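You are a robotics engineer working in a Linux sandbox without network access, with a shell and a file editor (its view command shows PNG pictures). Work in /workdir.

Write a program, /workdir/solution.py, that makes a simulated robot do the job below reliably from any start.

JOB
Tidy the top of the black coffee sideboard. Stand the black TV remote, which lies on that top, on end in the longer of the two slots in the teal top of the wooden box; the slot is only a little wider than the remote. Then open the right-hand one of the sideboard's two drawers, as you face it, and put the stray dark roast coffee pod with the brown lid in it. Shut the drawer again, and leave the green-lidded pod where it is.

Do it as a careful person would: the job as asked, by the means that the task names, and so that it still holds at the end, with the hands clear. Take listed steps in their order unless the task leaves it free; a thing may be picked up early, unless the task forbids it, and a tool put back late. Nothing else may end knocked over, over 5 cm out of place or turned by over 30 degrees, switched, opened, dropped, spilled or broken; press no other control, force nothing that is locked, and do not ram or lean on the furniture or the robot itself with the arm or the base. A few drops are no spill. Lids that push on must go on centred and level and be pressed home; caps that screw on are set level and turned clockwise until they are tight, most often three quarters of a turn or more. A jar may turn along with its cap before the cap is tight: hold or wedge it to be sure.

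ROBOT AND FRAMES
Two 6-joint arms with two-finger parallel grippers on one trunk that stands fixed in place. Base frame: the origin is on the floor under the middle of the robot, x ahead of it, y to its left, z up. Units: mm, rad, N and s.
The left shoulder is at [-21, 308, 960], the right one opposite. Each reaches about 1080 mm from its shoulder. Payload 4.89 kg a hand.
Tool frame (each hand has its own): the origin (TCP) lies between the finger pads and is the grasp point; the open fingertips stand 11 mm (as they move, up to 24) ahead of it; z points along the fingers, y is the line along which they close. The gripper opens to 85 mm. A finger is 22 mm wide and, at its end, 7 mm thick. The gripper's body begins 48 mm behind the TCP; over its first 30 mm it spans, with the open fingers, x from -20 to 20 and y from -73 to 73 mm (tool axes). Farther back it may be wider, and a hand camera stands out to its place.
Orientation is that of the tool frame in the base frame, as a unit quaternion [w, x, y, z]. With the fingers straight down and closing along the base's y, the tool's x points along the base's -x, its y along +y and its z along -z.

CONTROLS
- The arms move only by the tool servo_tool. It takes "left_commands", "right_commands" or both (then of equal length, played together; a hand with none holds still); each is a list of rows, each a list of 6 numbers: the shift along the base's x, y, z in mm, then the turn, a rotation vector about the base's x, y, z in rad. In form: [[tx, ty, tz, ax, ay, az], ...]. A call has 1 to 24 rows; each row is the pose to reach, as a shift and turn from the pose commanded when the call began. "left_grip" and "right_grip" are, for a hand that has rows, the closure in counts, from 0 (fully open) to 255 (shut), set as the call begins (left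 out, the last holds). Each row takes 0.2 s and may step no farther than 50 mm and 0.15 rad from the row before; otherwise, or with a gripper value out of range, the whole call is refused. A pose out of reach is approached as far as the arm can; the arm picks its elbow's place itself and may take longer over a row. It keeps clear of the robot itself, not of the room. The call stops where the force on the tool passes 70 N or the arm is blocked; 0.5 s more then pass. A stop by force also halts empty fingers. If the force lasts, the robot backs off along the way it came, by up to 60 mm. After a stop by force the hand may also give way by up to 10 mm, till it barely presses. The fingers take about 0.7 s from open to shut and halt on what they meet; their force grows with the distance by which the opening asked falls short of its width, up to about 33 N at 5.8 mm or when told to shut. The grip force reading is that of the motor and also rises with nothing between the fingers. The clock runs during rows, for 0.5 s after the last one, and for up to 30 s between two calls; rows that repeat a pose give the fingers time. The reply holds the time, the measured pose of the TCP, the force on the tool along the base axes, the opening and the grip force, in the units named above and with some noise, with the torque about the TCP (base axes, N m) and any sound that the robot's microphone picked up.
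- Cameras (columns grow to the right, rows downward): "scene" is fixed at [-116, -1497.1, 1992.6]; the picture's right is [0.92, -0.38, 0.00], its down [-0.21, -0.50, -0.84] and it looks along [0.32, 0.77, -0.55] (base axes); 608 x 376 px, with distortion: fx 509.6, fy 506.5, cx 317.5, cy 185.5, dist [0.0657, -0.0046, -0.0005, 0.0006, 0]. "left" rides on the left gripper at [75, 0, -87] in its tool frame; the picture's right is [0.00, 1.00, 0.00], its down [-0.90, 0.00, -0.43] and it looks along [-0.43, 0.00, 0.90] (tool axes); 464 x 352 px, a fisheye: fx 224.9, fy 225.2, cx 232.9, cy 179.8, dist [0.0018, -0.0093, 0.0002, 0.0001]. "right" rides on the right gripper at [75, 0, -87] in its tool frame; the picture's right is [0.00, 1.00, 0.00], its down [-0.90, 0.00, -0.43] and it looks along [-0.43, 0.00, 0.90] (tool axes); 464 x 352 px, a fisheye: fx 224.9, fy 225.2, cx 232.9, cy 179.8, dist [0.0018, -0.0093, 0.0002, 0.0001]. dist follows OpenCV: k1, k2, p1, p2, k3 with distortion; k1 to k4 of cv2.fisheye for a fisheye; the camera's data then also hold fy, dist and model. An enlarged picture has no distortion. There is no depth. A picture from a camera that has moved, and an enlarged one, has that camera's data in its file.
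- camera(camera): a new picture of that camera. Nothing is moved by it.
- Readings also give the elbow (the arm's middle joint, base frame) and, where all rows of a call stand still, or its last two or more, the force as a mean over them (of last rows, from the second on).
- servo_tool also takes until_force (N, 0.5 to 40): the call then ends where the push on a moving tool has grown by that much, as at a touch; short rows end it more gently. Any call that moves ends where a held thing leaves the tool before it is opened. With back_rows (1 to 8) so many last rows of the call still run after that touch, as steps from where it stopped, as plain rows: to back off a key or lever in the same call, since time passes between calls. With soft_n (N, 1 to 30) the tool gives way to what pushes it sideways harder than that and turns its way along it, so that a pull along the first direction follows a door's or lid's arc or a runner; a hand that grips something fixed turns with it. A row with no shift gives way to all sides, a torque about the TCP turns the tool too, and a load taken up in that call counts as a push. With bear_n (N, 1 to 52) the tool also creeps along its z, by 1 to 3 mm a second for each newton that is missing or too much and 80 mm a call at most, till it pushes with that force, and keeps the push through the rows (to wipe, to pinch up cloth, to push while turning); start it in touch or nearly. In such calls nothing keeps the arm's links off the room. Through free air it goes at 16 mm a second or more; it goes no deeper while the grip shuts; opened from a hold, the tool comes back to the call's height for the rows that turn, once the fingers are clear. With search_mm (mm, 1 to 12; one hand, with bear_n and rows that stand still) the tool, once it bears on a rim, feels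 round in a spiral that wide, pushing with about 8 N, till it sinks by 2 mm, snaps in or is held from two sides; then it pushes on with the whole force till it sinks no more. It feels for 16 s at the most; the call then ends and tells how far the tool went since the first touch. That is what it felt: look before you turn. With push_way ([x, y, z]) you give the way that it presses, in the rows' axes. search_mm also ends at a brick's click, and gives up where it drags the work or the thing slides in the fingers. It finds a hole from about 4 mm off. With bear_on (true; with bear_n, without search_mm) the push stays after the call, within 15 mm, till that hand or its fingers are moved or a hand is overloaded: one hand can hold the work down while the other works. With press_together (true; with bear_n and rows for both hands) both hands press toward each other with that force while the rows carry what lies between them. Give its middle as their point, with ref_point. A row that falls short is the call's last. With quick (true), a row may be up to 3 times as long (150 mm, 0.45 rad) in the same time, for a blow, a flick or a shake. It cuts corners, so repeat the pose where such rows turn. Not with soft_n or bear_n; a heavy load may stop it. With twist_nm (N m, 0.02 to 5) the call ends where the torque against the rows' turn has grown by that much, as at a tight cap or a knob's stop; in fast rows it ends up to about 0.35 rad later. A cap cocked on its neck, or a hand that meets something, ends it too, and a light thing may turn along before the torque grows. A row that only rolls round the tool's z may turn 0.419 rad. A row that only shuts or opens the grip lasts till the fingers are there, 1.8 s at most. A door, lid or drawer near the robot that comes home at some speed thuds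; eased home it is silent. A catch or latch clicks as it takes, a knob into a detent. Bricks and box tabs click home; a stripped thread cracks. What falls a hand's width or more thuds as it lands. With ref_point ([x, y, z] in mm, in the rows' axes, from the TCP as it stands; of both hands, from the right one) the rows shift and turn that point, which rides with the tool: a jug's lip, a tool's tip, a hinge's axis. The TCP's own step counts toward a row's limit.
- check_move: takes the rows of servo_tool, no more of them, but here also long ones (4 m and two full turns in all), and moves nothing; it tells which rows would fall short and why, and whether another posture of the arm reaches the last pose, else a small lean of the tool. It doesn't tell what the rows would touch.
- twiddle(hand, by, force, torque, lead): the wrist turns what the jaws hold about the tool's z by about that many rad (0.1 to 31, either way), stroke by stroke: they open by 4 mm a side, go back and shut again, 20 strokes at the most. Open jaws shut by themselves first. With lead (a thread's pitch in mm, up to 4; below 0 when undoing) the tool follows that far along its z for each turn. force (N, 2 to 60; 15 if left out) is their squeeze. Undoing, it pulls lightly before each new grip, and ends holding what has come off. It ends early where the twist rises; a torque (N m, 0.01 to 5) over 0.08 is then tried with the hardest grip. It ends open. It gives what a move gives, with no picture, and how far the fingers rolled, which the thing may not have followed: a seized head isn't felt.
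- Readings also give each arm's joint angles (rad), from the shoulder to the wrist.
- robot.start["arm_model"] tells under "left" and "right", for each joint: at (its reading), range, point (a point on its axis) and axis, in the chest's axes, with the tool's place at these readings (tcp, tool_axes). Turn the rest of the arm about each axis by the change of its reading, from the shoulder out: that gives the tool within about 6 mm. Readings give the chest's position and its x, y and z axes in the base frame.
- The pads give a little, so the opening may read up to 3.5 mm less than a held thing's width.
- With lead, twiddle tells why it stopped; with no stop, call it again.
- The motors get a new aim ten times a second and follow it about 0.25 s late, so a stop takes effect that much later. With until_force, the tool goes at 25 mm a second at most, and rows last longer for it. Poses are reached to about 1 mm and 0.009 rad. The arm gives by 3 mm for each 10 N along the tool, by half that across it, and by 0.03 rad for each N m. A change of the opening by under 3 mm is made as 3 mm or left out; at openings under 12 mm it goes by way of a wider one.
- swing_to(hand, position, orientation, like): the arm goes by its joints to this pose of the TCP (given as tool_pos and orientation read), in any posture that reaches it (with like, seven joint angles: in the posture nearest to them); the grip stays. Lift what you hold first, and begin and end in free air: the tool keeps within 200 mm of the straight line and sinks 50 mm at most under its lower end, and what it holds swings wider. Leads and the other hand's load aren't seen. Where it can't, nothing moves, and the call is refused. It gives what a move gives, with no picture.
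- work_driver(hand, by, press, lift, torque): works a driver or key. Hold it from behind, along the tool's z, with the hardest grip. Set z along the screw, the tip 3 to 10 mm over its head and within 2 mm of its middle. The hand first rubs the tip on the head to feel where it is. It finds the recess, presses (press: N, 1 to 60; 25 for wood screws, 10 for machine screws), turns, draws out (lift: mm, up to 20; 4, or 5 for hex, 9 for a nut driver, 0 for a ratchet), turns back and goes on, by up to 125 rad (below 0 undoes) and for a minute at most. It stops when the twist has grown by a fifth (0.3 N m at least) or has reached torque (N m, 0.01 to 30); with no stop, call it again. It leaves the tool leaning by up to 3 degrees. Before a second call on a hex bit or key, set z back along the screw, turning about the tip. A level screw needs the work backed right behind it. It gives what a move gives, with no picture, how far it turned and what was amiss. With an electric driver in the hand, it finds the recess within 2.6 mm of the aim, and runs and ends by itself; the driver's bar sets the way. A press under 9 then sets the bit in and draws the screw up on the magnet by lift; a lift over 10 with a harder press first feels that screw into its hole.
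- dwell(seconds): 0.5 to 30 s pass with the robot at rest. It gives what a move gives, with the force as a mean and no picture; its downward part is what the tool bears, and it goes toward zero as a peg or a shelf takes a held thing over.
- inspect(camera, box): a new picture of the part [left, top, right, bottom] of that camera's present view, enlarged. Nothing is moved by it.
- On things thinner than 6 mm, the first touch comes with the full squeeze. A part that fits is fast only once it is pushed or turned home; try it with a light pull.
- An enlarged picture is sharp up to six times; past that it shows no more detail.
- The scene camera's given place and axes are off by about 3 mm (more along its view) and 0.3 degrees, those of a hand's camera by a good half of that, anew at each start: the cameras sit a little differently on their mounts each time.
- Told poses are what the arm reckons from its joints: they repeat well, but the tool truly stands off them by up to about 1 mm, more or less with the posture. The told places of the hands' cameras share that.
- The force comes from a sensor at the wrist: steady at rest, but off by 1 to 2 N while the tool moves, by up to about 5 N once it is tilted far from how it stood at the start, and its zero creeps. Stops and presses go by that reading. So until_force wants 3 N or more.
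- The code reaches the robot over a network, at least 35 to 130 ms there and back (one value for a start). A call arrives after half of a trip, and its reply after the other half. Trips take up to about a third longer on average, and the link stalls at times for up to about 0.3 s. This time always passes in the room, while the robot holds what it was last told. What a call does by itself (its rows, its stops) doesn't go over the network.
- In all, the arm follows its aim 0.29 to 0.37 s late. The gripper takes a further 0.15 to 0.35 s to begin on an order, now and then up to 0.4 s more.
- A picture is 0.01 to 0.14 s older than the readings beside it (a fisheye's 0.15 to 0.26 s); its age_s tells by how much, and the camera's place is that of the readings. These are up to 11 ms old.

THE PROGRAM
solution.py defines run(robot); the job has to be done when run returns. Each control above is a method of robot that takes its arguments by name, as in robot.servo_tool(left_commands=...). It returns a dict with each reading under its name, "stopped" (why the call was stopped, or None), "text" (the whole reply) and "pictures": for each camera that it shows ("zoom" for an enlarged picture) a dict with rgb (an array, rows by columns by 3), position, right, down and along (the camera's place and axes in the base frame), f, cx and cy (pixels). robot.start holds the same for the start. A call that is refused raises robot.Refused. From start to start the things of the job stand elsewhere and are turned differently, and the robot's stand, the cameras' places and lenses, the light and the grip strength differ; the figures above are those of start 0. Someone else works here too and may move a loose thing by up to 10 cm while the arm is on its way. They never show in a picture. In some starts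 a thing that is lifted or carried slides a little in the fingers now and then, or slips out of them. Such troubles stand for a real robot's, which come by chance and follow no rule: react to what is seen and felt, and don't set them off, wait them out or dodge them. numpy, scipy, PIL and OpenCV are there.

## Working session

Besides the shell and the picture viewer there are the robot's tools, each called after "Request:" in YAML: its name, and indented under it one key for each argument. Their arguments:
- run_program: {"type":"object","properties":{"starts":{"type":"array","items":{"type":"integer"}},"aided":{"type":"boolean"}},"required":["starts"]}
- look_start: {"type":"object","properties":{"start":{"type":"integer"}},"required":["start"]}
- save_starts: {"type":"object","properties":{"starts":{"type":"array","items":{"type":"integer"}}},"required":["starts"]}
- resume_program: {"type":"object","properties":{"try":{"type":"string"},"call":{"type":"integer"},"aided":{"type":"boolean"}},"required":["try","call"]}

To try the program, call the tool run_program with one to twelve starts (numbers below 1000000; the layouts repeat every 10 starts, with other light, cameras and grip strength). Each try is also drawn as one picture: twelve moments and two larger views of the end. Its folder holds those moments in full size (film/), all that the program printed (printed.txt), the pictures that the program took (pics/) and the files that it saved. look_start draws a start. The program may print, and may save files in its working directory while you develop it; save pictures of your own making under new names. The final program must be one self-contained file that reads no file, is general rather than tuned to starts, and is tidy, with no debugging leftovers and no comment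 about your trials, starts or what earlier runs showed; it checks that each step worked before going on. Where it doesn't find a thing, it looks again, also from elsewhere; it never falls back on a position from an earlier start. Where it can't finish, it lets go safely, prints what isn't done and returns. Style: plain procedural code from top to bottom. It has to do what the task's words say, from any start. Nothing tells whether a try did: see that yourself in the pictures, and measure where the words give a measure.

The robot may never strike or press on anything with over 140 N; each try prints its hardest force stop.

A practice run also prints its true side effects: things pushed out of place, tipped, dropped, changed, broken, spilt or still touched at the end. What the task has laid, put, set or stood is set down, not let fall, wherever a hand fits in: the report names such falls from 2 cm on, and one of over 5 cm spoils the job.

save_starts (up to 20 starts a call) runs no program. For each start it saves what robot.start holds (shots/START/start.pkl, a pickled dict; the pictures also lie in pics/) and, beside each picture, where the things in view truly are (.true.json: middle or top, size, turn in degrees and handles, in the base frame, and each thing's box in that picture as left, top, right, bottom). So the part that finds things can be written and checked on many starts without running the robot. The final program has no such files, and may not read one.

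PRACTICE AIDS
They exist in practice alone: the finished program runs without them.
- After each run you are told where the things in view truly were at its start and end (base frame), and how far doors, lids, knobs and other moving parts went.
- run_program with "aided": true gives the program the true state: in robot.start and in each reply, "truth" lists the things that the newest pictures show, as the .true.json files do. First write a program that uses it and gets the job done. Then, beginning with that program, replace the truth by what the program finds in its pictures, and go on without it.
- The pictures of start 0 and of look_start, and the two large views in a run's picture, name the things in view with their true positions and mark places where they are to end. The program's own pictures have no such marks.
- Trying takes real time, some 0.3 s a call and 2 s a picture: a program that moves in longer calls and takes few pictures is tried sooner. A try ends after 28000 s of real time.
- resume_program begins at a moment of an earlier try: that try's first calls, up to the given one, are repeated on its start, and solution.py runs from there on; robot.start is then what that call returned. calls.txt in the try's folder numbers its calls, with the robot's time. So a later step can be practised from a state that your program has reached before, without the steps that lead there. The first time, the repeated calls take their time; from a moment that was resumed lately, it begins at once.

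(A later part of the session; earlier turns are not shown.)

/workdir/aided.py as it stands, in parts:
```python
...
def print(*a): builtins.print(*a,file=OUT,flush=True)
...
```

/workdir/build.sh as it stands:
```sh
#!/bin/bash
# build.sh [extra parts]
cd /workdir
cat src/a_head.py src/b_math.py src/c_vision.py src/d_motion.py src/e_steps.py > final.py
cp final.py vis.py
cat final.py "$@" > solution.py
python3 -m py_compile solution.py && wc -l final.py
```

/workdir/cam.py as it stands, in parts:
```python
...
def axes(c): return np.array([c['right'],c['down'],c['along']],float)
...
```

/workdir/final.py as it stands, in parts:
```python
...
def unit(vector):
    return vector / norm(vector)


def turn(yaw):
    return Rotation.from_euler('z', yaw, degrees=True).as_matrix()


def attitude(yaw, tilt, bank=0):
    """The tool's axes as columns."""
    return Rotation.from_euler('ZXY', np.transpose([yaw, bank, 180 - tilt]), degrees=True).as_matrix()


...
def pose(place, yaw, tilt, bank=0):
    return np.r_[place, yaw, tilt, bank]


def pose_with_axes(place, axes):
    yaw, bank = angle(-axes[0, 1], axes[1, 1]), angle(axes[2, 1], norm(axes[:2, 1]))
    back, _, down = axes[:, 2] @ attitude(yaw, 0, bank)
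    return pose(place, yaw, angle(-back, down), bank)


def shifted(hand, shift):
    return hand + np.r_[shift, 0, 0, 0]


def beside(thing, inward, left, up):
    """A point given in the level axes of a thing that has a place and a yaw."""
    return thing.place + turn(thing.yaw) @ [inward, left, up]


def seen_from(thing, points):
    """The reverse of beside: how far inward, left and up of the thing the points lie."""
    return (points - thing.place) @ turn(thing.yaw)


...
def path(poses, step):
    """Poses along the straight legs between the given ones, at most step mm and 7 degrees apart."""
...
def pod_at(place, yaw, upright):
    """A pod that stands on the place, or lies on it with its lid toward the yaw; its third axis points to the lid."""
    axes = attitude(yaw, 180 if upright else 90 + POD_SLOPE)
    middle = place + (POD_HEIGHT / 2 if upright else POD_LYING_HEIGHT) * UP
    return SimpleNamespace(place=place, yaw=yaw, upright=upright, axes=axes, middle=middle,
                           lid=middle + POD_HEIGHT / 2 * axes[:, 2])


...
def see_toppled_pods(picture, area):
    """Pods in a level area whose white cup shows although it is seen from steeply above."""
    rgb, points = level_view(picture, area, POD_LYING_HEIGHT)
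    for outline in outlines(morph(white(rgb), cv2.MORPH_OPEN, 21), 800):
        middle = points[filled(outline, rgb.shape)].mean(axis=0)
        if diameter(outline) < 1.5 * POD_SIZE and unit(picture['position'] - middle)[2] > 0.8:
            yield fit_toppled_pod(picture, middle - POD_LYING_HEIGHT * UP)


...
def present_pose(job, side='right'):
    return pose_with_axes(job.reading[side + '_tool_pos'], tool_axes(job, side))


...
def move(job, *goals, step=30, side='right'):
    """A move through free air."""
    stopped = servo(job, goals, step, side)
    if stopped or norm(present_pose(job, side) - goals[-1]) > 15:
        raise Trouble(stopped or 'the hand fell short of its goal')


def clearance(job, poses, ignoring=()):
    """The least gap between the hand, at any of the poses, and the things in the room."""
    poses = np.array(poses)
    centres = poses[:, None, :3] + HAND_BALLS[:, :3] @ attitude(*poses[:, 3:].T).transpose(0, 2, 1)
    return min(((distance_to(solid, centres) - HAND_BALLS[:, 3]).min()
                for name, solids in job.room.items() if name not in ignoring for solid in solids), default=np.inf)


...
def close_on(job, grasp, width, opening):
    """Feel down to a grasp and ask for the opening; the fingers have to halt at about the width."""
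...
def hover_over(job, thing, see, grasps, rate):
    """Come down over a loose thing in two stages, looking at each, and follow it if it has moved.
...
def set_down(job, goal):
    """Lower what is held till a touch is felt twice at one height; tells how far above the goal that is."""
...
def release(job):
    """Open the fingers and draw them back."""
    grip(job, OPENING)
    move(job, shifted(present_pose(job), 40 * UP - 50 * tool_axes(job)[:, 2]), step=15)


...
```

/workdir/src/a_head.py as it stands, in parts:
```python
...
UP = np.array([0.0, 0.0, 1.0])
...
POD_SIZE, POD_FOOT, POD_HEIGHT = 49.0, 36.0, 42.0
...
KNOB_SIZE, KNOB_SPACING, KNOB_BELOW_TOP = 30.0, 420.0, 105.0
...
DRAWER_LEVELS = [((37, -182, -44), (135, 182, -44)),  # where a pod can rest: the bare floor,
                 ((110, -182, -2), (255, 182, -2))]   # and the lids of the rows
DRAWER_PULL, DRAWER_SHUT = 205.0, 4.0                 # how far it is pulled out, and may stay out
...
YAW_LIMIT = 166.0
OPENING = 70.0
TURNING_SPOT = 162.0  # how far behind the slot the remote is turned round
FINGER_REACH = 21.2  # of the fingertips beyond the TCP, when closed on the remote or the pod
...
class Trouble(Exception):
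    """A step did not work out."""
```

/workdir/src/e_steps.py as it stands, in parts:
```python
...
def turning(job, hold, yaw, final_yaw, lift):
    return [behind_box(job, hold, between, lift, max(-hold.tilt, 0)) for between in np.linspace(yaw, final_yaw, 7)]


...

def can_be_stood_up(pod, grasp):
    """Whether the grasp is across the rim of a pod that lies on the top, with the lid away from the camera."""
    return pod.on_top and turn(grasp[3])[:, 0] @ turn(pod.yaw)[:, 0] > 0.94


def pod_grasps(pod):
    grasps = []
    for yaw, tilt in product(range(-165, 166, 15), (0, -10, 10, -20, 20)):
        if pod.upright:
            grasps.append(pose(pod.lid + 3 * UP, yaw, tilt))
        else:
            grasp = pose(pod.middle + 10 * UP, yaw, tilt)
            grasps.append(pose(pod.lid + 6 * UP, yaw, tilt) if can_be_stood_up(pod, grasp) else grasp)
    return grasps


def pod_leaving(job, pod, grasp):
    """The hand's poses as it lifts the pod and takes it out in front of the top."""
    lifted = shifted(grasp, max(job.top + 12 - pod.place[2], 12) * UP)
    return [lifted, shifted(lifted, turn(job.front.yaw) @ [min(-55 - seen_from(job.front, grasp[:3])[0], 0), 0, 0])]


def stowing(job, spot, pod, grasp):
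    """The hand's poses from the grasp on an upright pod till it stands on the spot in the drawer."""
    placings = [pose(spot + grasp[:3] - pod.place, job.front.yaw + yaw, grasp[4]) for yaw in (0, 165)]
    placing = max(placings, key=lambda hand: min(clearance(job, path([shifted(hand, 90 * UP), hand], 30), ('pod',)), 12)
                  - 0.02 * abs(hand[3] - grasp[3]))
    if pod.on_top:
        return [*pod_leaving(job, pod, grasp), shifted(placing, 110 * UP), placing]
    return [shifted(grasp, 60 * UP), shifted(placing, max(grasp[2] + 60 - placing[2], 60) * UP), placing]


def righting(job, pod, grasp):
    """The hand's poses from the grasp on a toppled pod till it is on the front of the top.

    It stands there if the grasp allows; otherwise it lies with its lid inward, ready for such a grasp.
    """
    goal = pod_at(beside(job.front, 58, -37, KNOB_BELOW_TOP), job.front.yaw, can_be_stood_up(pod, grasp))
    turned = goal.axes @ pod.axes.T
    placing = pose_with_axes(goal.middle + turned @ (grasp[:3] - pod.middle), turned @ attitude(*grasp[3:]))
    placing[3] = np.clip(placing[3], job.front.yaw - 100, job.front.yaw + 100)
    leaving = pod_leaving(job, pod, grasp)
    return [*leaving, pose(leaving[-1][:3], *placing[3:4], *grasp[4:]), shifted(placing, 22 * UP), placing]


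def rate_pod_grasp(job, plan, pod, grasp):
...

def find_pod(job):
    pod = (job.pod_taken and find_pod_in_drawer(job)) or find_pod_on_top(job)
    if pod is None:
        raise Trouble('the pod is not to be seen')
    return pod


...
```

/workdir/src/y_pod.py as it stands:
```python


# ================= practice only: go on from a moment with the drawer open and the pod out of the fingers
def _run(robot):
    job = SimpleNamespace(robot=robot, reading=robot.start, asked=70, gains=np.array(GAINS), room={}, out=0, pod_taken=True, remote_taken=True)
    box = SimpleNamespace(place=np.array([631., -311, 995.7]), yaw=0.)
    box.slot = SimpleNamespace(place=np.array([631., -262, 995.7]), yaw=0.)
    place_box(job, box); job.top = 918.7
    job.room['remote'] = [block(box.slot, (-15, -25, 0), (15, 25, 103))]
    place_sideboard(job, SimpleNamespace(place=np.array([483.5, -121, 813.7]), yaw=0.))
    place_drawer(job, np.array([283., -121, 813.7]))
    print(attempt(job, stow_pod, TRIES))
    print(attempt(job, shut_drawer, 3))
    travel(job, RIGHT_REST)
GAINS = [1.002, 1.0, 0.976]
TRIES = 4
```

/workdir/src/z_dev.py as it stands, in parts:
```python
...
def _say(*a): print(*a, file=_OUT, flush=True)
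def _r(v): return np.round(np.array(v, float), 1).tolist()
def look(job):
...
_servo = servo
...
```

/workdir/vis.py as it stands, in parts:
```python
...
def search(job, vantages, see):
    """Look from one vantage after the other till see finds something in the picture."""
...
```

View /workdir/pics/c025.png

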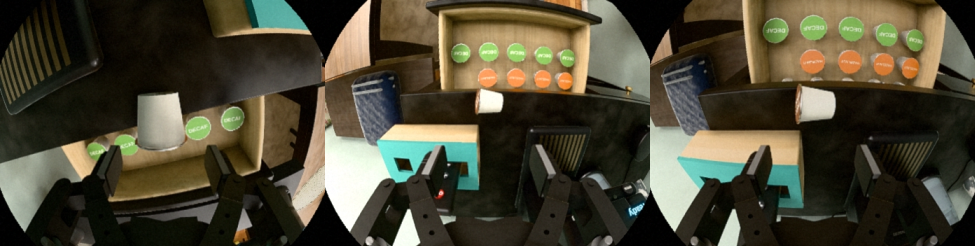

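```bash
cd /workdir && python3 - <<'E'
p='src/e_steps.py'
s=open(p).read()
a=s.index('def can_be_stood_up'); b=s.index('def find_pod(job)')
s=s[:a]+'''def pod_grasps(pod):
    """Grasps from above; and slanting ones across the rim if the pod lies on the top with its lid toward the robot."""
    if pod.upright:
        return [pose(pod.lid + 3 * UP, *angles) for angles in product(range(-150, 151, 10), (0, -10, 10, -20, 20))]
    grasps = [pose(pod.middle + 10 * UP, *angles) for angles in product(range(-165, 166, 15), (0, -10, -20))]
    return grasps + [pose(pod.lid - 6 * attitude(yaw, -SLANT)[:, 2], yaw, -SLANT) for yaw in (140, 165, -140, -165)
                     if pod.on_top and np.cos(np.radians(yaw - pod.yaw)) > 0.94]


def slanting(grasp):
    return grasp[4] == -SLANT


def pod_leaving(job, pod, grasp):
    """The hand's poses as it lifts the pod and takes it out in front of the top."""
    lifted = shifted(grasp, max(job.top + 15 - pod.place[2], 15) * UP)
    return [lifted, shifted(lifted, turn(job.front.yaw) @ [min(-55 - seen_from(job.front, grasp[:3])[0], 0), 0, 0])]


def stowing(job, spot, pod, grasp):
    """The hand's poses from the grasp on an upright pod till it stands on the spot in the drawer."""
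    def rate(placing):
        room = clearance(job, path([shifted(placing, 90 * UP), placing], 30), ignoring=('pod',))
        return min(room, 12) - 0.02 * abs(placing[3] - grasp[3])

    placing = max((pose(spot + grasp[:3] - pod.place, job.front.yaw + yaw, grasp[4]) for yaw in (0, 165)), key=rate)
    return [*pod_leaving(job, pod, grasp), shifted(placing, 110 * UP), placing]


def righting(job, pod, grasp):
    """The hand's poses from the grasp on a toppled pod till it is on the front of the top.

    A slanting grasp stands it up there; any other lays it with its lid toward the robot, ready for a slanting one.
    """
    spot = beside(job.front, 60, -37, KNOB_BELOW_TOP)
    goal = pod_at(spot, job.front.yaw + (0 if slanting(grasp) else 160), slanting(grasp))
    turned = goal.axes @ pod.axes.T
    placing = pose_with_axes(goal.middle + turned @ (grasp[:3] - pod.middle), turned @ attitude(*grasp[3:]))
    placing[3] = np.clip(placing[3], -YAW_LIMIT, YAW_LIMIT)
    lifted, out = pod_leaving(job, pod, grasp)
    return [lifted, out, pose(out[:3], grasp[3], 0), pose(out[:3], placing[3], 0), shifted(placing, 20 * UP), placing]


def rate_pod_grasp(job, plan, pod, grasp):
    """Room for the hand counts first; then a square grip on a toppled pod, an upright hand and little turning."""
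    route = plan(pod, grasp)
    taking = clearance(job, path([shifted(grasp, 90 * UP), grasp, *route[:2]], 30),
                       ignoring=('sideboard', 'pod') if pod.on_top else ('pod',))
    placing = clearance(job, path(route[1:], 30), ignoring=('pod',))
    square = 0 if pod.upright else np.cos(np.radians(4 * (grasp[3] - pod.yaw)))
    return (min(taking, placing + 8, 20) + 3 * square + 22 * slanting(grasp) - 0.2 * abs(grasp[4])
            - 0.01 * abs(grasp[3]) - 0.02 * abs(route[-1][3] - grasp[3]))


def carry_pod(job, pod, plan):
    """Pick the pod up, carry it along the planned poses and feel it down; it is put back if it won't go down."""
    pod, grasp = hover_over(job, pod, partial(see_pod, job, [pod.area]), pod_grasps, partial(rate_pod_grasp, job, plan))
    *route, placing = plan(pod, grasp)
    job.pod_taken, job.room['pod'] = True, []
    close_on(job, grasp, POD_SIZE, POD_SIZE - 7 if pod.upright else POD_FOOT)
    move(job, *route, step=20)
    for inward in (8, -8, 16, 0):
        if set_down(job, np.r_[present_pose(job)[:2], placing[2:]]) < 18:
            release(job)
            return
        move(job, np.r_[present_pose(job)[:2], route[-1][2:]], shifted(route[-1], inward * turn(job.front.yaw)[:, 0]))
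    move(job, *route[::-1], step=20)
    set_down(job, grasp)
    release(job)
    raise Trouble('the pod would not go down')


'''+s[b:]
open(p,'w').write(s)
p='src/a_head.py'
s=open(p).read()
s=s.replace("((110, -182, -2), (255, 182, -2))","((110, -182, -2), (220, 182, -2))")
s=s.replace("TURNING_SPOT =","SLANT = 40.0  # the hand's tilt, one way and then the other, as it stands a toppled pod up\nTURNING_SPOT =")
open(p,'w').write(s)
p='src/c_vision.py'
s=open(p).read()
s=s.replace("unit(picture['position'] - middle)[2] > 0.8","unit(picture['position'] - middle)[2] > 0.72")
open(p,'w').write(s)
E
./build.sh src/z_dev.py src/y_pod.py;  awk 'length>120{print FILENAME": "FNR}' final.py
```

```text
1172 final.py
```

Request:
resume_program:
  try: "023_start1558"
  call: 117
  aided: true

```text
start 1558: the program ran to its end; ended at 287 s after 68 calls; force stops 0; side effects: none; picture: runs/026_start1558/film.png
truly, at the start (base frame, mm): tv remote middle [845.0, -256.0, 928.0], turned 60.0 degrees; coffee pod drawer middle [645.0, -120.0, 802.0], slid to 0.0 (shut 0.0, open 288.0); dark roast coffee pod middle [579.0, -150.0, 941.0], turned 95.0 degrees; brew button middle [588.0, 15.0, 1114.0], slid to -0.0 (shut 0.0, open 2.0); cup size dial middle [575.0, -72.0, 1137.0], turned to 0.0 degrees (shut 0.0, open 100.0); brewer lid middle [683.0, -30.0, 1200.0], turned to -0.0 degrees (shut 0.0, open 80.0); shape sorter middle [630.0, -310.0, 958.0], turned 90.0 degrees; pod coffee brewer middle [710.0, 32.0, 1050.0], turned -90.0 degrees; frother button middle [570.0, 310.0, 941.0], slid to -0.0 (shut 0.0, open 2.0); brewer water tank middle [765.0, 115.0, 1042.0], turned -90.0 degrees; milk frother base middle [630.0, 310.0, 943.0], turned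 -90.0 degrees
truly, at the end (base frame, mm): tv remote middle [629.0, -263.0, 1012.0], turned -89.0 degrees; coffee pod drawer middle [645.0, -120.0, 802.0], slid to 0.0 (shut 0.0, open 288.0); dark roast coffee pod middle [576.0, -88.0, 792.0], turned -31.0 degrees; remote power button middle [619.0, -263.0, 1067.0], slid to -0.0 (shut 0.0, open 2.0); volume up button middle [619.0, -263.0, 1027.0], slid to -0.0 (shut 0.0, open 2.0); cup size dial middle [575.0, -72.0, 1137.0], turned to 0.0 degrees (shut 0.0, open 100.0); brew button middle [588.0, 15.0, 1114.0], slid to -0.0 (shut 0.0, open 2.0); volume down button middle [619.0, -263.0, 997.0], slid to -0.0 (shut 0.0, open 2.0); shape sorter middle [630.0, -310.0, 958.0], turned 90.0 degrees; frother button middle [570.0, 310.0, 941.0], slid to -0.0 (shut 0.0, open 2.0); brewer lid middle [683.0, -30.0, 1200.0], turned to -0.0 degrees (shut 0.0, open 80.0); milk frother base middle [630.0, 310.0, 943.0], turned -90.0 degrees; brewer water tank middle [765.0, 115.0, 1042.0], turned -90.0 degrees; decaf coffee pod middle [570.0, 470.0, 941.0], turned -90.0 degrees; pod coffee brewer middle [710.0, 32.0, 1050.0], turned -90.0 degrees; decaf coffee pod middle [631.0, -259.0, 792.0], turned -96.0 degrees
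truly, parts that move: coffee pod drawer slides from 0 (shut) to 288 (open) mm: 0 at the start, 0 to 200.9 on the way, 0 at the end; brew button slides from 0 (shut) to 2 (open) mm: -0 at the start, -0 to -0 on the way, -0 at the end; cup size dial turns from 0 (shut) to 100 (open) degrees: 0 at the start, 0 to 0 on the way, 0 at the end; brewer lid turns from 0 (shut) to 80 (open) degrees: -0 at the start, -0 to -0 on the way, -0 at the end; frother button slides from 0 (shut) to 2 (open) mm: -0 at the start, -0 to -0 on the way, -0 at the end; volume down button slides from 0 (shut) to 2 (open) mm: -0 at the start, -0 to -0 on the way, -0 at the end; volume up button slides from 0 (shut) to 2 (open) mm: -0 at the start, -0 to -0 on the way, -0 at the end; remote power button slides from 0 (shut) to 2 (open) mm: -0 at the start, -0 to -0 on the way, -0 at the end
None
None
```

```bash
cd /workdir && cat > src/y_poddrop.py <<'E'


# ================= practice only: open the fingers on the pod's way to the drawer, to exercise the recovery
import random
_move = move
_LEFT = [2]
_RNG = []
def move(job, *goals, step=30, side='right'):
    f = sys._getframe(1)
    if f.f_code.co_name == 'carry_pod' and len(goals) == 3 and f.f_locals['pod'].upright and _LEFT[0]:
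        if not _RNG: _RNG.append(random.Random(int(job.robot.start['pictures']['right']['rgb'].sum())))
        _LEFT[0] -= 1
        p = path([present_pose(job), *goals], step)
        n = _RNG[0].randint(1, len(p) - 1)
        _move(job, *p[:n], step=step)
        job.asked = 60
        _servo(job, p[n:n + 3], step, right_grip=round(255 * (1 - 60 / 85)))
        _say('STAGE drop at', _r(p[n - 1]))
        raise Trouble('drop at x=%.0f' % p[n - 1][0])
    return _move(job, *goals, step=step, side=side)
E
cat > showp.py <<'E'
import sys,re,glob
for f in sorted(glob.glob(f'runs/{sys.argv[1]}/out.txt')):
    print('==',f[5:-8]); on=False; last=None
    for line in open(f):
        line=line.rstrip()
        on = on or 'STAGE' in line or 'STEP stow_pod' in line
        if not on: continue
        m=re.match(r'(\d+) look(\d+) .*(P\[.*?\]\S+)',line)
        if m:
            if m[3]!=last: print(' L'+m[2],m[3],end=''); print(); last=m[3]
        elif re.search(r'STAGE|TROUBLE|hover_over \(|find_pod_\w+ \(|blocked|Traceback|Error',line):
            print(re.sub(r"\.\d|stopped in row \d+ \(right hand\)|find_pod_",'',line).strip()[:110])
E
./build.sh src/z_dev.py src/y_poddrop.py
```

```text
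1172 final.py
```

Request:
run_program:
  starts: [40,41,43,44,45,48]
  aided: true

```text
start 40: the program ran to its end; ended at 234 s after 165 calls; force stops 0; side effects: pod tipped; pod tipped; pod was pushed out of place; pod was dropped, not set down; dark roast coffee pod was let fall 13 cm into its place; picture: runs/027_start40/film.png
truly, at the start (base frame, mm): tv remote middle [861.0, -319.0, 928.0], turned -23.0 degrees; coffee pod drawer middle [645.0, -120.0, 802.0], slid to 0.0 (shut 0.0, open 288.0); dark roast coffee pod middle [534.0, -159.0, 941.0], turned -82.0 degrees; brew button middle [588.0, 15.0, 1114.0], slid to -0.0 (shut 0.0, open 2.0); cup size dial middle [575.0, -72.0, 1137.0], turned to 0.0 degrees (shut 0.0, open 100.0); brewer lid middle [683.0, -30.0, 1200.0], turned to -0.0 degrees (shut 0.0, open 80.0); shape sorter middle [630.0, -310.0, 958.0], turned 90.0 degrees; pod coffee brewer middle [710.0, 32.0, 1050.0], turned -90.0 degrees; brewer water tank middle [765.0, 115.0, 1042.0], turned -90.0 degrees; frother button middle [570.0, 310.0, 941.0], slid to -0.0 (shut 0.0, open 2.0); milk frother base middle [630.0, 310.0, 943.0], turned -90.0 degrees
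truly, at the end (base frame, mm): tv remote middle [626.0, -261.0, 1012.0], turned 90.0 degrees; coffee pod drawer middle [645.0, -120.0, 802.0], slid to -0.0 (shut 0.0, open 288.0); dark roast coffee pod middle [737.0, -76.0, 790.0], turned -34.0 degrees; volume down button middle [617.0, -261.0, 1027.0], slid to -0.0 (shut 0.0, open 2.0); cup size dial middle [575.0, -72.0, 1137.0], turned to 0.0 degrees (shut 0.0, open 100.0); volume up button middle [617.0, -261.0, 997.0], slid to -0.0 (shut 0.0, open 2.0); brew button middle [588.0, 15.0, 1114.0], slid to -0.0 (shut 0.0, open 2.0); shape sorter middle [630.0, -310.0, 958.0], turned 90.0 degrees; frother button middle [570.0, 310.0, 941.0], slid to -0.0 (shut 0.0, open 2.0); brewer lid middle [683.0, -30.0, 1200.0], turned to -0.0 degrees (shut 0.0, open 80.0); milk frother base middle [630.0, 310.0, 943.0], turned -90.0 degrees; brewer water tank middle [765.0, 115.0, 1042.0], turned -90.0 degrees; decaf coffee pod middle [570.0, 470.0, 941.0], turned -90.0 degrees; pod coffee brewer middle [710.0, 32.0, 1050.0], turned -90.0 degrees
truly, parts that move: coffee pod drawer slides from 0 (shut) to 288 (open) mm: 0 at the start, 0 to 200.8 on the way, -0 at the end; brew button slides from 0 (shut) to 2 (open) mm: -0 at the start, -0 to -0 on the way, -0 at the end; cup size dial turns from 0 (shut) to 100 (open) degrees: 0 at the start, 0 to 0 on the way, 0 at the end; brewer lid turns from 0 (shut) to 80 (open) degrees: -0 at the start, -0 to -0 on the way, -0 at the end; frother button slides from 0 (shut) to 2 (open) mm: -0 at the start, -0 to -0 on the way, -0 at the end; volume down button slides from 0 (shut) to 2 (open) mm: -0 at the start, -0 to -0 on the way, -0 at the end; volume up button slides from 0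 (shut) to 2 (open) mm: -0 at the start, -0 to -0 on the way, -0 at the end; remote power button slides from 0 (shut) to 2 (open) mm: -0 at the start, -0 to -0 on the way, -0 at the end
124 stow_pod drop at x=448
134 stow_pod there is no room for the hand
142 stow_pod there is no room for the hand
150 stow_pod there is no room for the hand
158 stow_pod there is no room for the hand
167 stow_pod there is no room for the hand
175 stow_pod there is no room for the hand
183 stow_pod there is no room for the hand
191 stow_pod there is no room for the hand
199 stow_pod there is no room for the hand
Stopped: there is no room for the hand. Not done: put the pod in the drawer

start 41: the program ran to its end; ended at 280 s after 231 calls; force stops 0; side effects: pod was dropped, not set down; dark roast coffee pod was let fall 15 cm into its place; picture: runs/027_start41/film.png
truly, at the start (base frame, mm): tv remote middle [820.0, -315.0, 928.0], turned -132.0 degrees; long sorter hole top [630.0, -261.0, 926.0], turned 90.0 degrees; coffee pod drawer middle [645.0, -120.0, 802.0], slid to 0.0 (shut 0.0, open 288.0); dark roast coffee pod middle [550.0, -157.0, 941.0], turned 59.0 degrees; brew button middle [588.0, 15.0, 1114.0], slid to -0.0 (shut 0.0, open 2.0); cup size dial middle [575.0, -72.0, 1137.0], turned to 0.0 degrees (shut 0.0, open 100.0); shape sorter middle [630.0, -310.0, 958.0], turned 90.0 degrees; brewer lid middle [683.0, -30.0, 1200.0], turned to -0.0 degrees (shut 0.0, open 80.0); volume down button middle [809.0, -305.0, 938.0], slid to -0.0 (shut 0.0, open 2.0); volume up button middle [831.0, -325.0, 938.0], slid to -0.0 (shut 0.0, open 2.0); remote power button middle [861.0, -352.0, 938.0], slid to -0.0 (shut 0.0, open 2.0);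 pod coffee brewer middle [710.0, 32.0, 1050.0], turned -90.0 degrees; brewer water tank middle [765.0, 115.0, 1042.0], turned -90.0 degrees; frother button middle [570.0, 310.0, 941.0], slid to -0.0 (shut 0.0, open 2.0)
truly, at the end (base frame, mm): tv remote middle [630.0, -262.0, 1012.0], turned -89.0 degrees; long sorter hole top [630.0, -261.0, 926.0], turned 90.0 degrees; coffee pod drawer middle [645.0, -120.0, 802.0], slid to -0.0 (shut 0.0, open 288.0); dark roast coffee pod middle [663.0, -155.0, 792.0], turned 73.0 degrees; remote power button middle [620.0, -262.0, 1067.0], slid to -0.0 (shut 0.0, open 2.0); volume up button middle [620.0, -262.0, 1027.0], slid to -0.0 (shut 0.0, open 2.0); cup size dial middle [575.0, -72.0, 1137.0], turned to 0.0 degrees (shut 0.0, open 100.0); brew button middle [588.0, 15.0, 1114.0], slid to -0.0 (shut 0.0, open 2.0); volume down button middle [620.0, -262.0, 997.0], slid to -0.0 (shut 0.0, open 2.0); shape sorter middle [630.0, -310.0, 958.0], turned 90.0 degrees; frother button middle [570.0, 310.0, 941.0], slid to -0.0 (shut 0.0, open 2.0); brewer lid middle [683.0, -30.0, 1200.0], turned to -0.0 degrees (shut 0.0, open 80.0); milk frother base middle [630.0, 310.0, 943.0], turned -90.0 degrees; brewer water tank middle [765.0, 115.0, 1042.0], turned -90.0 degrees; decaf coffee pod middle [570.0, 470.0, 941.0], turned -90.0 degrees; pod coffee brewer middle [710.0, 32.0, 1050.0], turned -90.0 degrees
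truly, parts that move: coffee pod drawer slides from 0 (shut) to 288 (open) mm: 0 at the start, 0 to 200 on the way, -0 at the end; brew button slides from 0 (shut) to 2 (open) mm: -0 at the start, -0 to -0 on the way, -0 at the end; cup size dial turns from 0 (shut) to 100 (open) degrees: 0 at the start, 0 to 0 on the way, 0 at the end; brewer lid turns from 0 (shut) to 80 (open) degrees: -0 at the start, -0 to -0 on the way, -0 at the end; volume down button slides from 0 (shut) to 2 (open) mm: -0 at the start, -0 to -0 on the way, -0 at the end; volume up button slides from 0 (shut) to 2 (open) mm: -0 at the start, -0 to -0 on the way, -0 at the end; remote power button slides from 0 (shut) to 2 (open) mm: -0 at the start, -0 to -0 on the way, -0 at the end; frother button slides from 0 (shut) to 2 (open) mm: -0 at the start, -0 to -0 on the way, -0 at the end
122 stow_pod drop at x=478
136 stow_pod the thing is no longer where it was seen
150 stow_pod the thing is no longer where it was seen
166 stow_pod the thing is no longer where it was seen
178 stow_pod the thing is no longer where it was seen
190 stow_pod the thing is no longer where it was seen
205 stow_pod the thing is no longer where it was seen
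218 stow_pod the thing is no longer where it was seen
233 stow_pod the thing is no longer where it was seen
245 stow_pod the thing is no longer where it was seen
Stopped: the thing is no longer where it was seen. Not done: put the pod in the drawer

start 43: the program ran to its end; ended at 266 s after 195 calls; force stops 0; side effects: pod tipped; pod was dropped, not set down; dark roast coffee pod was let fall 11 cm into its place; picture: runs/027_start43/film.png
truly, at the start (base frame, mm): tv remote middle [831.0, -317.0, 928.0], turned -176.0 degrees; coffee pod drawer middle [645.0, -120.0, 802.0], slid to 0.0 (shut 0.0, open 288.0); dark roast coffee pod middle [550.0, -200.0, 941.0], turned -90.0 degrees; cup size dial middle [575.0, -72.0, 1137.0], turned to 0.0 degrees (shut 0.0, open 100.0); brew button middle [588.0, 15.0, 1114.0], slid to -0.0 (shut 0.0, open 2.0); brewer lid middle [683.0, -30.0, 1200.0], turned to -0.0 degrees (shut 0.0, open 80.0); shape sorter middle [630.0, -310.0, 958.0], turned 90.0 degrees; pod coffee brewer middle [710.0, 32.0, 1050.0], turned -90.0 degrees; brewer water tank middle [765.0, 115.0, 1042.0], turned -90.0 degrees; frother button middle [570.0, 310.0, 941.0], slid to -0.0 (shut 0.0, open 2.0)
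truly, at the end (base frame, mm): tv remote middle [629.0, -265.0, 1012.0], turned -90.0 degrees; coffee pod drawer middle [645.0, -120.0, 802.0], slid to 0.0 (shut 0.0, open 288.0); dark roast coffee pod middle [570.0, -251.0, 790.0], turned -55.0 degrees; remote power button middle [620.0, -265.0, 1067.0], slid to -0.0 (shut 0.0, open 2.0); volume up button middle [620.0, -265.0, 1027.0], slid to -0.0 (shut 0.0, open 2.0); cup size dial middle [575.0, -72.0, 1137.0], turned to 0.0 degrees (shut 0.0, open 100.0); brew button middle [588.0, 15.0, 1114.0], slid to -0.0 (shut 0.0, open 2.0); volume down button middle [620.0, -265.0, 997.0], slid to -0.0 (shut 0.0, open 2.0); shape sorter middle [630.0, -310.0, 958.0], turned 90.0 degrees; frother button middle [570.0, 310.0, 941.0], slid to -0.0 (shut 0.0, open 2.0); brewer lid middle [683.0, -30.0, 1200.0], turned to -0.0 degrees (shut 0.0, open 80.0); milk frother base middle [630.0, 310.0, 943.0], turned -90.0 degrees; brewer water tank middle [765.0, 115.0, 1042.0], turned -90.0 degrees; decaf coffee pod middle [570.0, 470.0, 941.0], turned -90.0 degrees; pod coffee brewer middle [710.0, 32.0, 1050.0], turned -90.0 degrees
truly, parts that move: coffee pod drawer slides from 0 (shut) to 288 (open) mm: 0 at the start, 0 to 202.1 on the way, 0 at the end; cup size dial turns from 0 (shut) to 100 (open) degrees: 0 at the start, 0 to 0 on the way, 0 at the end; brew button slides from 0 (shut) to 2 (open) mm: -0 at the start, -0 to -0 on the way, -0 at the end; brewer lid turns from 0 (shut) to 80 (open) degrees: -0 at the start, -0 to -0 on the way, -0 at the end; frother button slides from 0 (shut) to 2 (open) mm: -0 at the start, -0 to -0 on the way, -0 at the end; volume down button slides from 0 (shut) to 2 (open)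 mm: -0 at the start, -0 to -0 on the way, -0 at the end; volume up button slides from 0 (shut) to 2 (open) mm: -0 at the start, -0 to -0 on the way, -0 at the end; remote power button slides from 0 (shut) to 2 (open) mm: -0 at the start, -0 to -0 on the way, -0 at the end
42 stand_rem slip
158 stow_pod drop at x=391
166 stow_pod there is no room for the hand
174 stow_pod there is no room for the hand
182 stow_pod there is no room for the hand
191 stow_pod there is no room for the hand
199 stow_pod there is no room for the hand
207 stow_pod there is no room for the hand
215 stow_pod there is no room for the hand
223 stow_pod there is no room for the hand
232 stow_pod there is no room for the hand
Stopped: there is no room for the hand. Not done: put the pod in the drawer

start 44: the program ran to its end; ended at 231 s after 166 calls; force stops 0; side effects: pod tipped; pod tipped; pod was pushed out of place; pod was dropped, not set down; dark roast coffee pod was let fall 16 cm into its place; picture: runs/027_start44/film.png
truly, at the start (base frame, mm): tv remote middle [804.0, -231.0, 928.0], turned 133.0 degrees; coffee pod drawer middle [645.0, -120.0, 802.0], slid to 0.0 (shut 0.0, open 288.0); dark roast coffee pod middle [565.0, -161.0, 941.0], turned 59.0 degrees; brew button middle [588.0, 15.0, 1114.0], slid to -0.0 (shut 0.0, open 2.0); cup size dial middle [575.0, -72.0, 1137.0], turned to 0.0 degrees (shut 0.0, open 100.0); brewer lid middle [683.0, -30.0, 1200.0], turned to -0.0 degrees (shut 0.0, open 80.0); shape sorter middle [630.0, -310.0, 958.0], turned 90.0 degrees; pod coffee brewer middle [710.0, 32.0, 1050.0], turned -90.0 degrees; brewer water tank middle [765.0, 115.0, 1042.0], turned -90.0 degrees; frother button middle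 [570.0, 310.0, 941.0], slid to -0.0 (shut 0.0, open 2.0)
truly, at the end (base frame, mm): tv remote middle [633.0, -261.0, 1012.0], turned -90.0 degrees; coffee pod drawer middle [645.0, -120.0, 802.0], slid to -0.0 (shut 0.0, open 288.0); dark roast coffee pod middle [589.0, -120.0, 790.0], turned -17.0 degrees; remote power button middle [624.0, -261.0, 1067.0], slid to -0.0 (shut 0.0, open 2.0); volume up button middle [624.0, -261.0, 1027.0], slid to -0.0 (shut 0.0, open 2.0); cup size dial middle [575.0, -72.0, 1137.0], turned to 0.0 degrees (shut 0.0, open 100.0); brew button middle [588.0, 15.0, 1114.0], slid to -0.0 (shut 0.0, open 2.0); volume down button middle [624.0, -261.0, 997.0], slid to -0.0 (shut 0.0, open 2.0); shape sorter middle [630.0, -310.0, 958.0], turned 90.0 degrees; frother button middle [570.0, 310.0, 941.0], slid to -0.0 (shut 0.0, open 2.0); brewer lid middle [683.0, -30.0, 1200.0], turned to -0.0 degrees (shut 0.0, open 80.0); milk frother base middle [630.0, 310.0, 943.0], turned -90.0 degrees; brewer water tank middle [765.0, 115.0, 1042.0], turned -90.0 degrees; decaf coffee pod middle [570.0, 470.0, 941.0], turned -90.0 degrees; pod coffee brewer middle [710.0, 32.0, 1050.0], turned -90.0 degrees
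truly, parts that move: coffee pod drawer slides from 0 (shut) to 288 (open) mm: 0 at the start, 0 to 199.3 on the way, -0 at the end; brew button slides from 0 (shut) to 2 (open) mm: -0 at the start, -0 to -0 on the way, -0 at the end; cup size dial turns from 0 (shut) to 100 (open) degrees: 0 at the start, 0 to 0 on the way, 0 at the end; brewer lid turns from 0 (shut) to 80 (open) degrees: -0 at the start, -0 to -0 on the way, -0 at the end; frother button slides from 0 (shut) to 2 (open) mm: -0 at the start, -0 to -0 on the way, -0 at the end; remote power button slides from 0 (shut) to 2 (open) mm: -0 at the start, -0 to -0 on the way, -0 at the end; volume up button slides from 0 (shut) to 2 (open) mm: -0 at the start, -0 to -0 on the way, -0 at the end; volume down button slides from 0 (shut) to 2 (open) mm: -0 at the start, -0 to -0 on the way, -0 at the end
124 stow_pod drop at x=510
134 stow_pod there is no room for the hand
142 stow_pod there is no room for the hand
150 stow_pod there is no room for the hand
157 stow_pod there is no room for the hand
165 stow_pod there is no room for the hand
173 stow_pod there is no room for the hand
181 stow_pod there is no room for the hand
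188 stow_pod there is no room for the hand
196 stow_pod there is no room for the hand
Stopped: there is no room for the hand. Not done: put the pod in the drawer

start 45: the program ran to its end; ended at 326 s after 217 calls; force stops 0; side effects: pod tipped; pod tipped; pod was pushed out of place; pod was dropped, not set down; dark roast coffee pod was let fall 16 cm into its place; picture: runs/027_start45/film.png
truly, at the start (base frame, mm): tv remote middle [799.0, -231.0, 928.0], turned 54.0 degrees; long sorter hole top [630.0, -261.0, 926.0], turned 90.0 degrees; coffee pod drawer middle [645.0, -120.0, 802.0], slid to 0.0 (shut 0.0, open 288.0); dark roast coffee pod middle [550.0, -200.0, 941.0], turned -90.0 degrees; cup size dial middle [575.0, -72.0, 1137.0], turned to 0.0 degrees (shut 0.0, open 100.0); brew button middle [588.0, 15.0, 1114.0], slid to -0.0 (shut 0.0, open 2.0); shape sorter middle [630.0, -310.0, 958.0], turned 90.0 degrees; brewer lid middle [683.0, -30.0, 1200.0], turned to -0.0 degrees (shut 0.0, open 80.0); pod coffee brewer middle [710.0, 32.0, 1050.0], turned -90.0 degrees; volume down button middle [811.0, -240.0, 938.0], slid to -0.0 (shut 0.0, open 2.0); brewer water tank middle [765.0, 115.0, 1042.0], turned -90.0 degrees; frother button middle [570.0, 310.0, 941.0], slid to -0.0 (shut 0.0, open 2.0)
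truly, at the end (base frame, mm): tv remote middle [628.0, -262.0, 1012.0], turned -90.0 degrees; long sorter hole top [630.0, -261.0, 926.0], turned 90.0 degrees; coffee pod drawer middle [645.0, -120.0, 802.0], slid to -0.0 (shut 0.0, open 288.0); dark roast coffee pod middle [705.0, -258.0, 790.0], turned -11.0 degrees; remote power button middle [618.0, -262.0, 1067.0], slid to -0.0 (shut 0.0, open 2.0); volume up button middle [618.0, -262.0, 1027.0], slid to -0.0 (shut 0.0, open 2.0); cup size dial middle [575.0, -72.0, 1137.0], turned to 0.0 degrees (shut 0.0, open 100.0); volume down button middle [618.0, -262.0, 997.0], slid to -0.0 (shut 0.0, open 2.0); brew button middle [588.0, 15.0, 1114.0], slid to -0.0 (shut 0.0, open 2.0); shape sorter middle [630.0, -310.0, 958.0], turned 90.0 degrees; frother button middle [570.0, 310.0, 941.0], slid to -0.0 (shut 0.0, open 2.0); brewer lid middle [683.0, -30.0, 1200.0], turned to -0.0 degrees (shut 0.0, open 80.0); milk frother base middle [630.0, 310.0, 943.0], turned -90.0 degrees; brewer water tank middle [765.0, 115.0, 1042.0], turned -90.0 degrees; decaf coffee pod middle [570.0, 470.0, 941.0], turned -90.0 degrees; pod coffee brewer middle [710.0, 32.0, 1050.0], turned -90.0 degrees
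truly, parts that move: coffee pod drawer slides from 0 (shut) to 288 (open) mm: 0 at the start, 0 to 199.2 on the way, -0 at the end; cup size dial turns from 0 (shut) to 100 (open) degrees: 0 at the start, 0 to 0 on the way, 0 at the end; brew button slides from 0 (shut) to 2 (open) mm: -0 at the start, -0 to -0 on the way, -0 at the end; brewer lid turns from 0 (shut) to 80 (open) degrees: -0 at the start, -0 to -0 on the way, -0 at the end; volume down button slides from 0 (shut) to 2 (open) mm: -0 at the start, -0 to -0 on the way, -0 at the end; frother button slides from 0 (shut) to 2 (open) mm: -0 at the start, -0 to -0 on the way, -0 at the end; remote power button slides from 0 (shut) to 2 (open) mm: -0 at the start, -0 to -0 on the way, -0 at the end; volume up button slides from 0 (shut) to 2 (open) mm: -0 at the start, -0 to -0 on the way, -0 at the end
120 stow_pod drop at x=497
132 stow_pod there is no room for the hand
142 stow_pod there is no room for the hand
175 stow_pod the thing is no longer where it was seen
185 stow_pod there is no room for the hand
196 stow_pod there is no room for the hand
236 stow_pod the hand fell short of its goal
248 stow_pod there is no room for the hand
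259 stow_pod there is no room for the hand
291 stow_pod the thing is no longer where it was seen
Stopped: the thing is no longer where it was seen. Not done: put the pod in the drawer

start 48: the program ran to its end; ended at 364 s after 246 calls; force stops 0; side effects: pod tipped; pod was dropped, not set down; dark roast coffee pod was let fall 7 cm into its place; picture: runs/027_start48/film.png
truly, at the start (base frame, mm): tv remote middle [845.0, -256.0, 928.0], turned 60.0 degrees; long sorter hole top [630.0, -261.0, 926.0], turned 90.0 degrees; coffee pod drawer middle [645.0, -120.0, 802.0], slid to 0.0 (shut 0.0, open 288.0); dark roast coffee pod middle [579.0, -150.0, 941.0], turned 95.0 degrees; brew button middle [588.0, 15.0, 1114.0], slid to -0.0 (shut 0.0, open 2.0); cup size dial middle [575.0, -72.0, 1137.0], turned to 0.0 degrees (shut 0.0, open 100.0); brewer lid middle [683.0, -30.0, 1200.0], turned to -0.0 degrees (shut 0.0, open 80.0); shape sorter middle [630.0, -310.0, 958.0], turned 90.0 degrees; pod coffee brewer middle [710.0, 32.0, 1050.0], turned -90.0 degrees; brewer water tank middle [765.0, 115.0, 1042.0], turned -90.0 degrees; frother button middle [570.0, 310.0, 941.0], slid to -0.0 (shut 0.0, open 2.0)
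truly, at the end (base frame, mm): tv remote middle [625.0, -263.0, 1012.0], turned -90.0 degrees; long sorter hole top [630.0, -261.0, 926.0], turned 90.0 degrees; coffee pod drawer middle [645.0, -120.0, 802.0], slid to -0.0 (shut 0.0, open 288.0); remote power button middle [615.0, -263.0, 1067.0], slid to -0.0 (shut 0.0, open 2.0); volume up button middle [615.0, -263.0, 1027.0], slid to -0.0 (shut 0.0, open 2.0); cup size dial middle [575.0, -72.0, 1137.0], turned to 0.0 degrees (shut 0.0, open 100.0); brew button middle [588.0, 15.0, 1114.0], slid to -0.0 (shut 0.0, open 2.0); shape sorter middle [630.0, -310.0, 958.0], turned 90.0 degrees; frother button middle [570.0, 310.0, 941.0], slid to -0.0 (shut 0.0, open 2.0); brewer lid middle [683.0, -30.0, 1200.0], turned to -0.0 degrees (shut 0.0, open 80.0); milk frother base middle [630.0, 310.0, 943.0], turned -90.0 degrees; brewer water tank middle [765.0, 115.0, 1042.0], turned -90.0 degrees; decaf coffee pod middle [570.0, 470.0, 941.0], turned -90.0 degrees; pod coffee brewer middle [710.0, 32.0, 1050.0], turned -90.0 degrees
truly, parts that move: coffee pod drawer slides from 0 (shut) to 288 (open) mm: 0 at the start, 0 to 198.4 on the way, -0 at the end; brew button slides from 0 (shut) to 2 (open) mm: -0 at the start, -0 to -0 on the way, -0 at the end; cup size dial turns from 0 (shut) to 100 (open) degrees: 0 at the start, 0 to 0 on the way, 0 at the end; brewer lid turns from 0 (shut) to 80 (open) degrees: -0 at the start, -0 to -0 on the way, -0 at the end; frother button slides from 0 (shut) to 2 (open) mm: -0 at the start, -0 to -0 on the way, -0 at the end; remote power button slides from 0 (shut) to 2 (open) mm: -0 at the start, -0 to -0 on the way, -0 at the end; volume up button slides from 0 (shut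) to 2 (open) mm: -0 at the start, -0 to -0 on the way, -0 at the end; volume down button slides from 0 (shut) to 2 (open) mm: -0 at the start, -0 to -0 on the way, -0 at the end
126 stow_pod drop at x=525
192 stow_pod row 1 steps farther than a row can; nothing m
217 stow_pod the thing is no longer where it was seen
235 stow_pod the thing is no longer where it was seen
250 stow_pod the thing is no longer where it was seen
266 stow_pod the thing is no longer where it was seen
284 stow_pod the thing is no longer where it was seen
300 stow_pod the thing is no longer where it was seen
313 stow_pod the thing is no longer where it was seen
328 stow_pod the thing is no longer where it was seen
Stopped: the thing is no longer where it was seen. Not done: put the pod in the drawer
```

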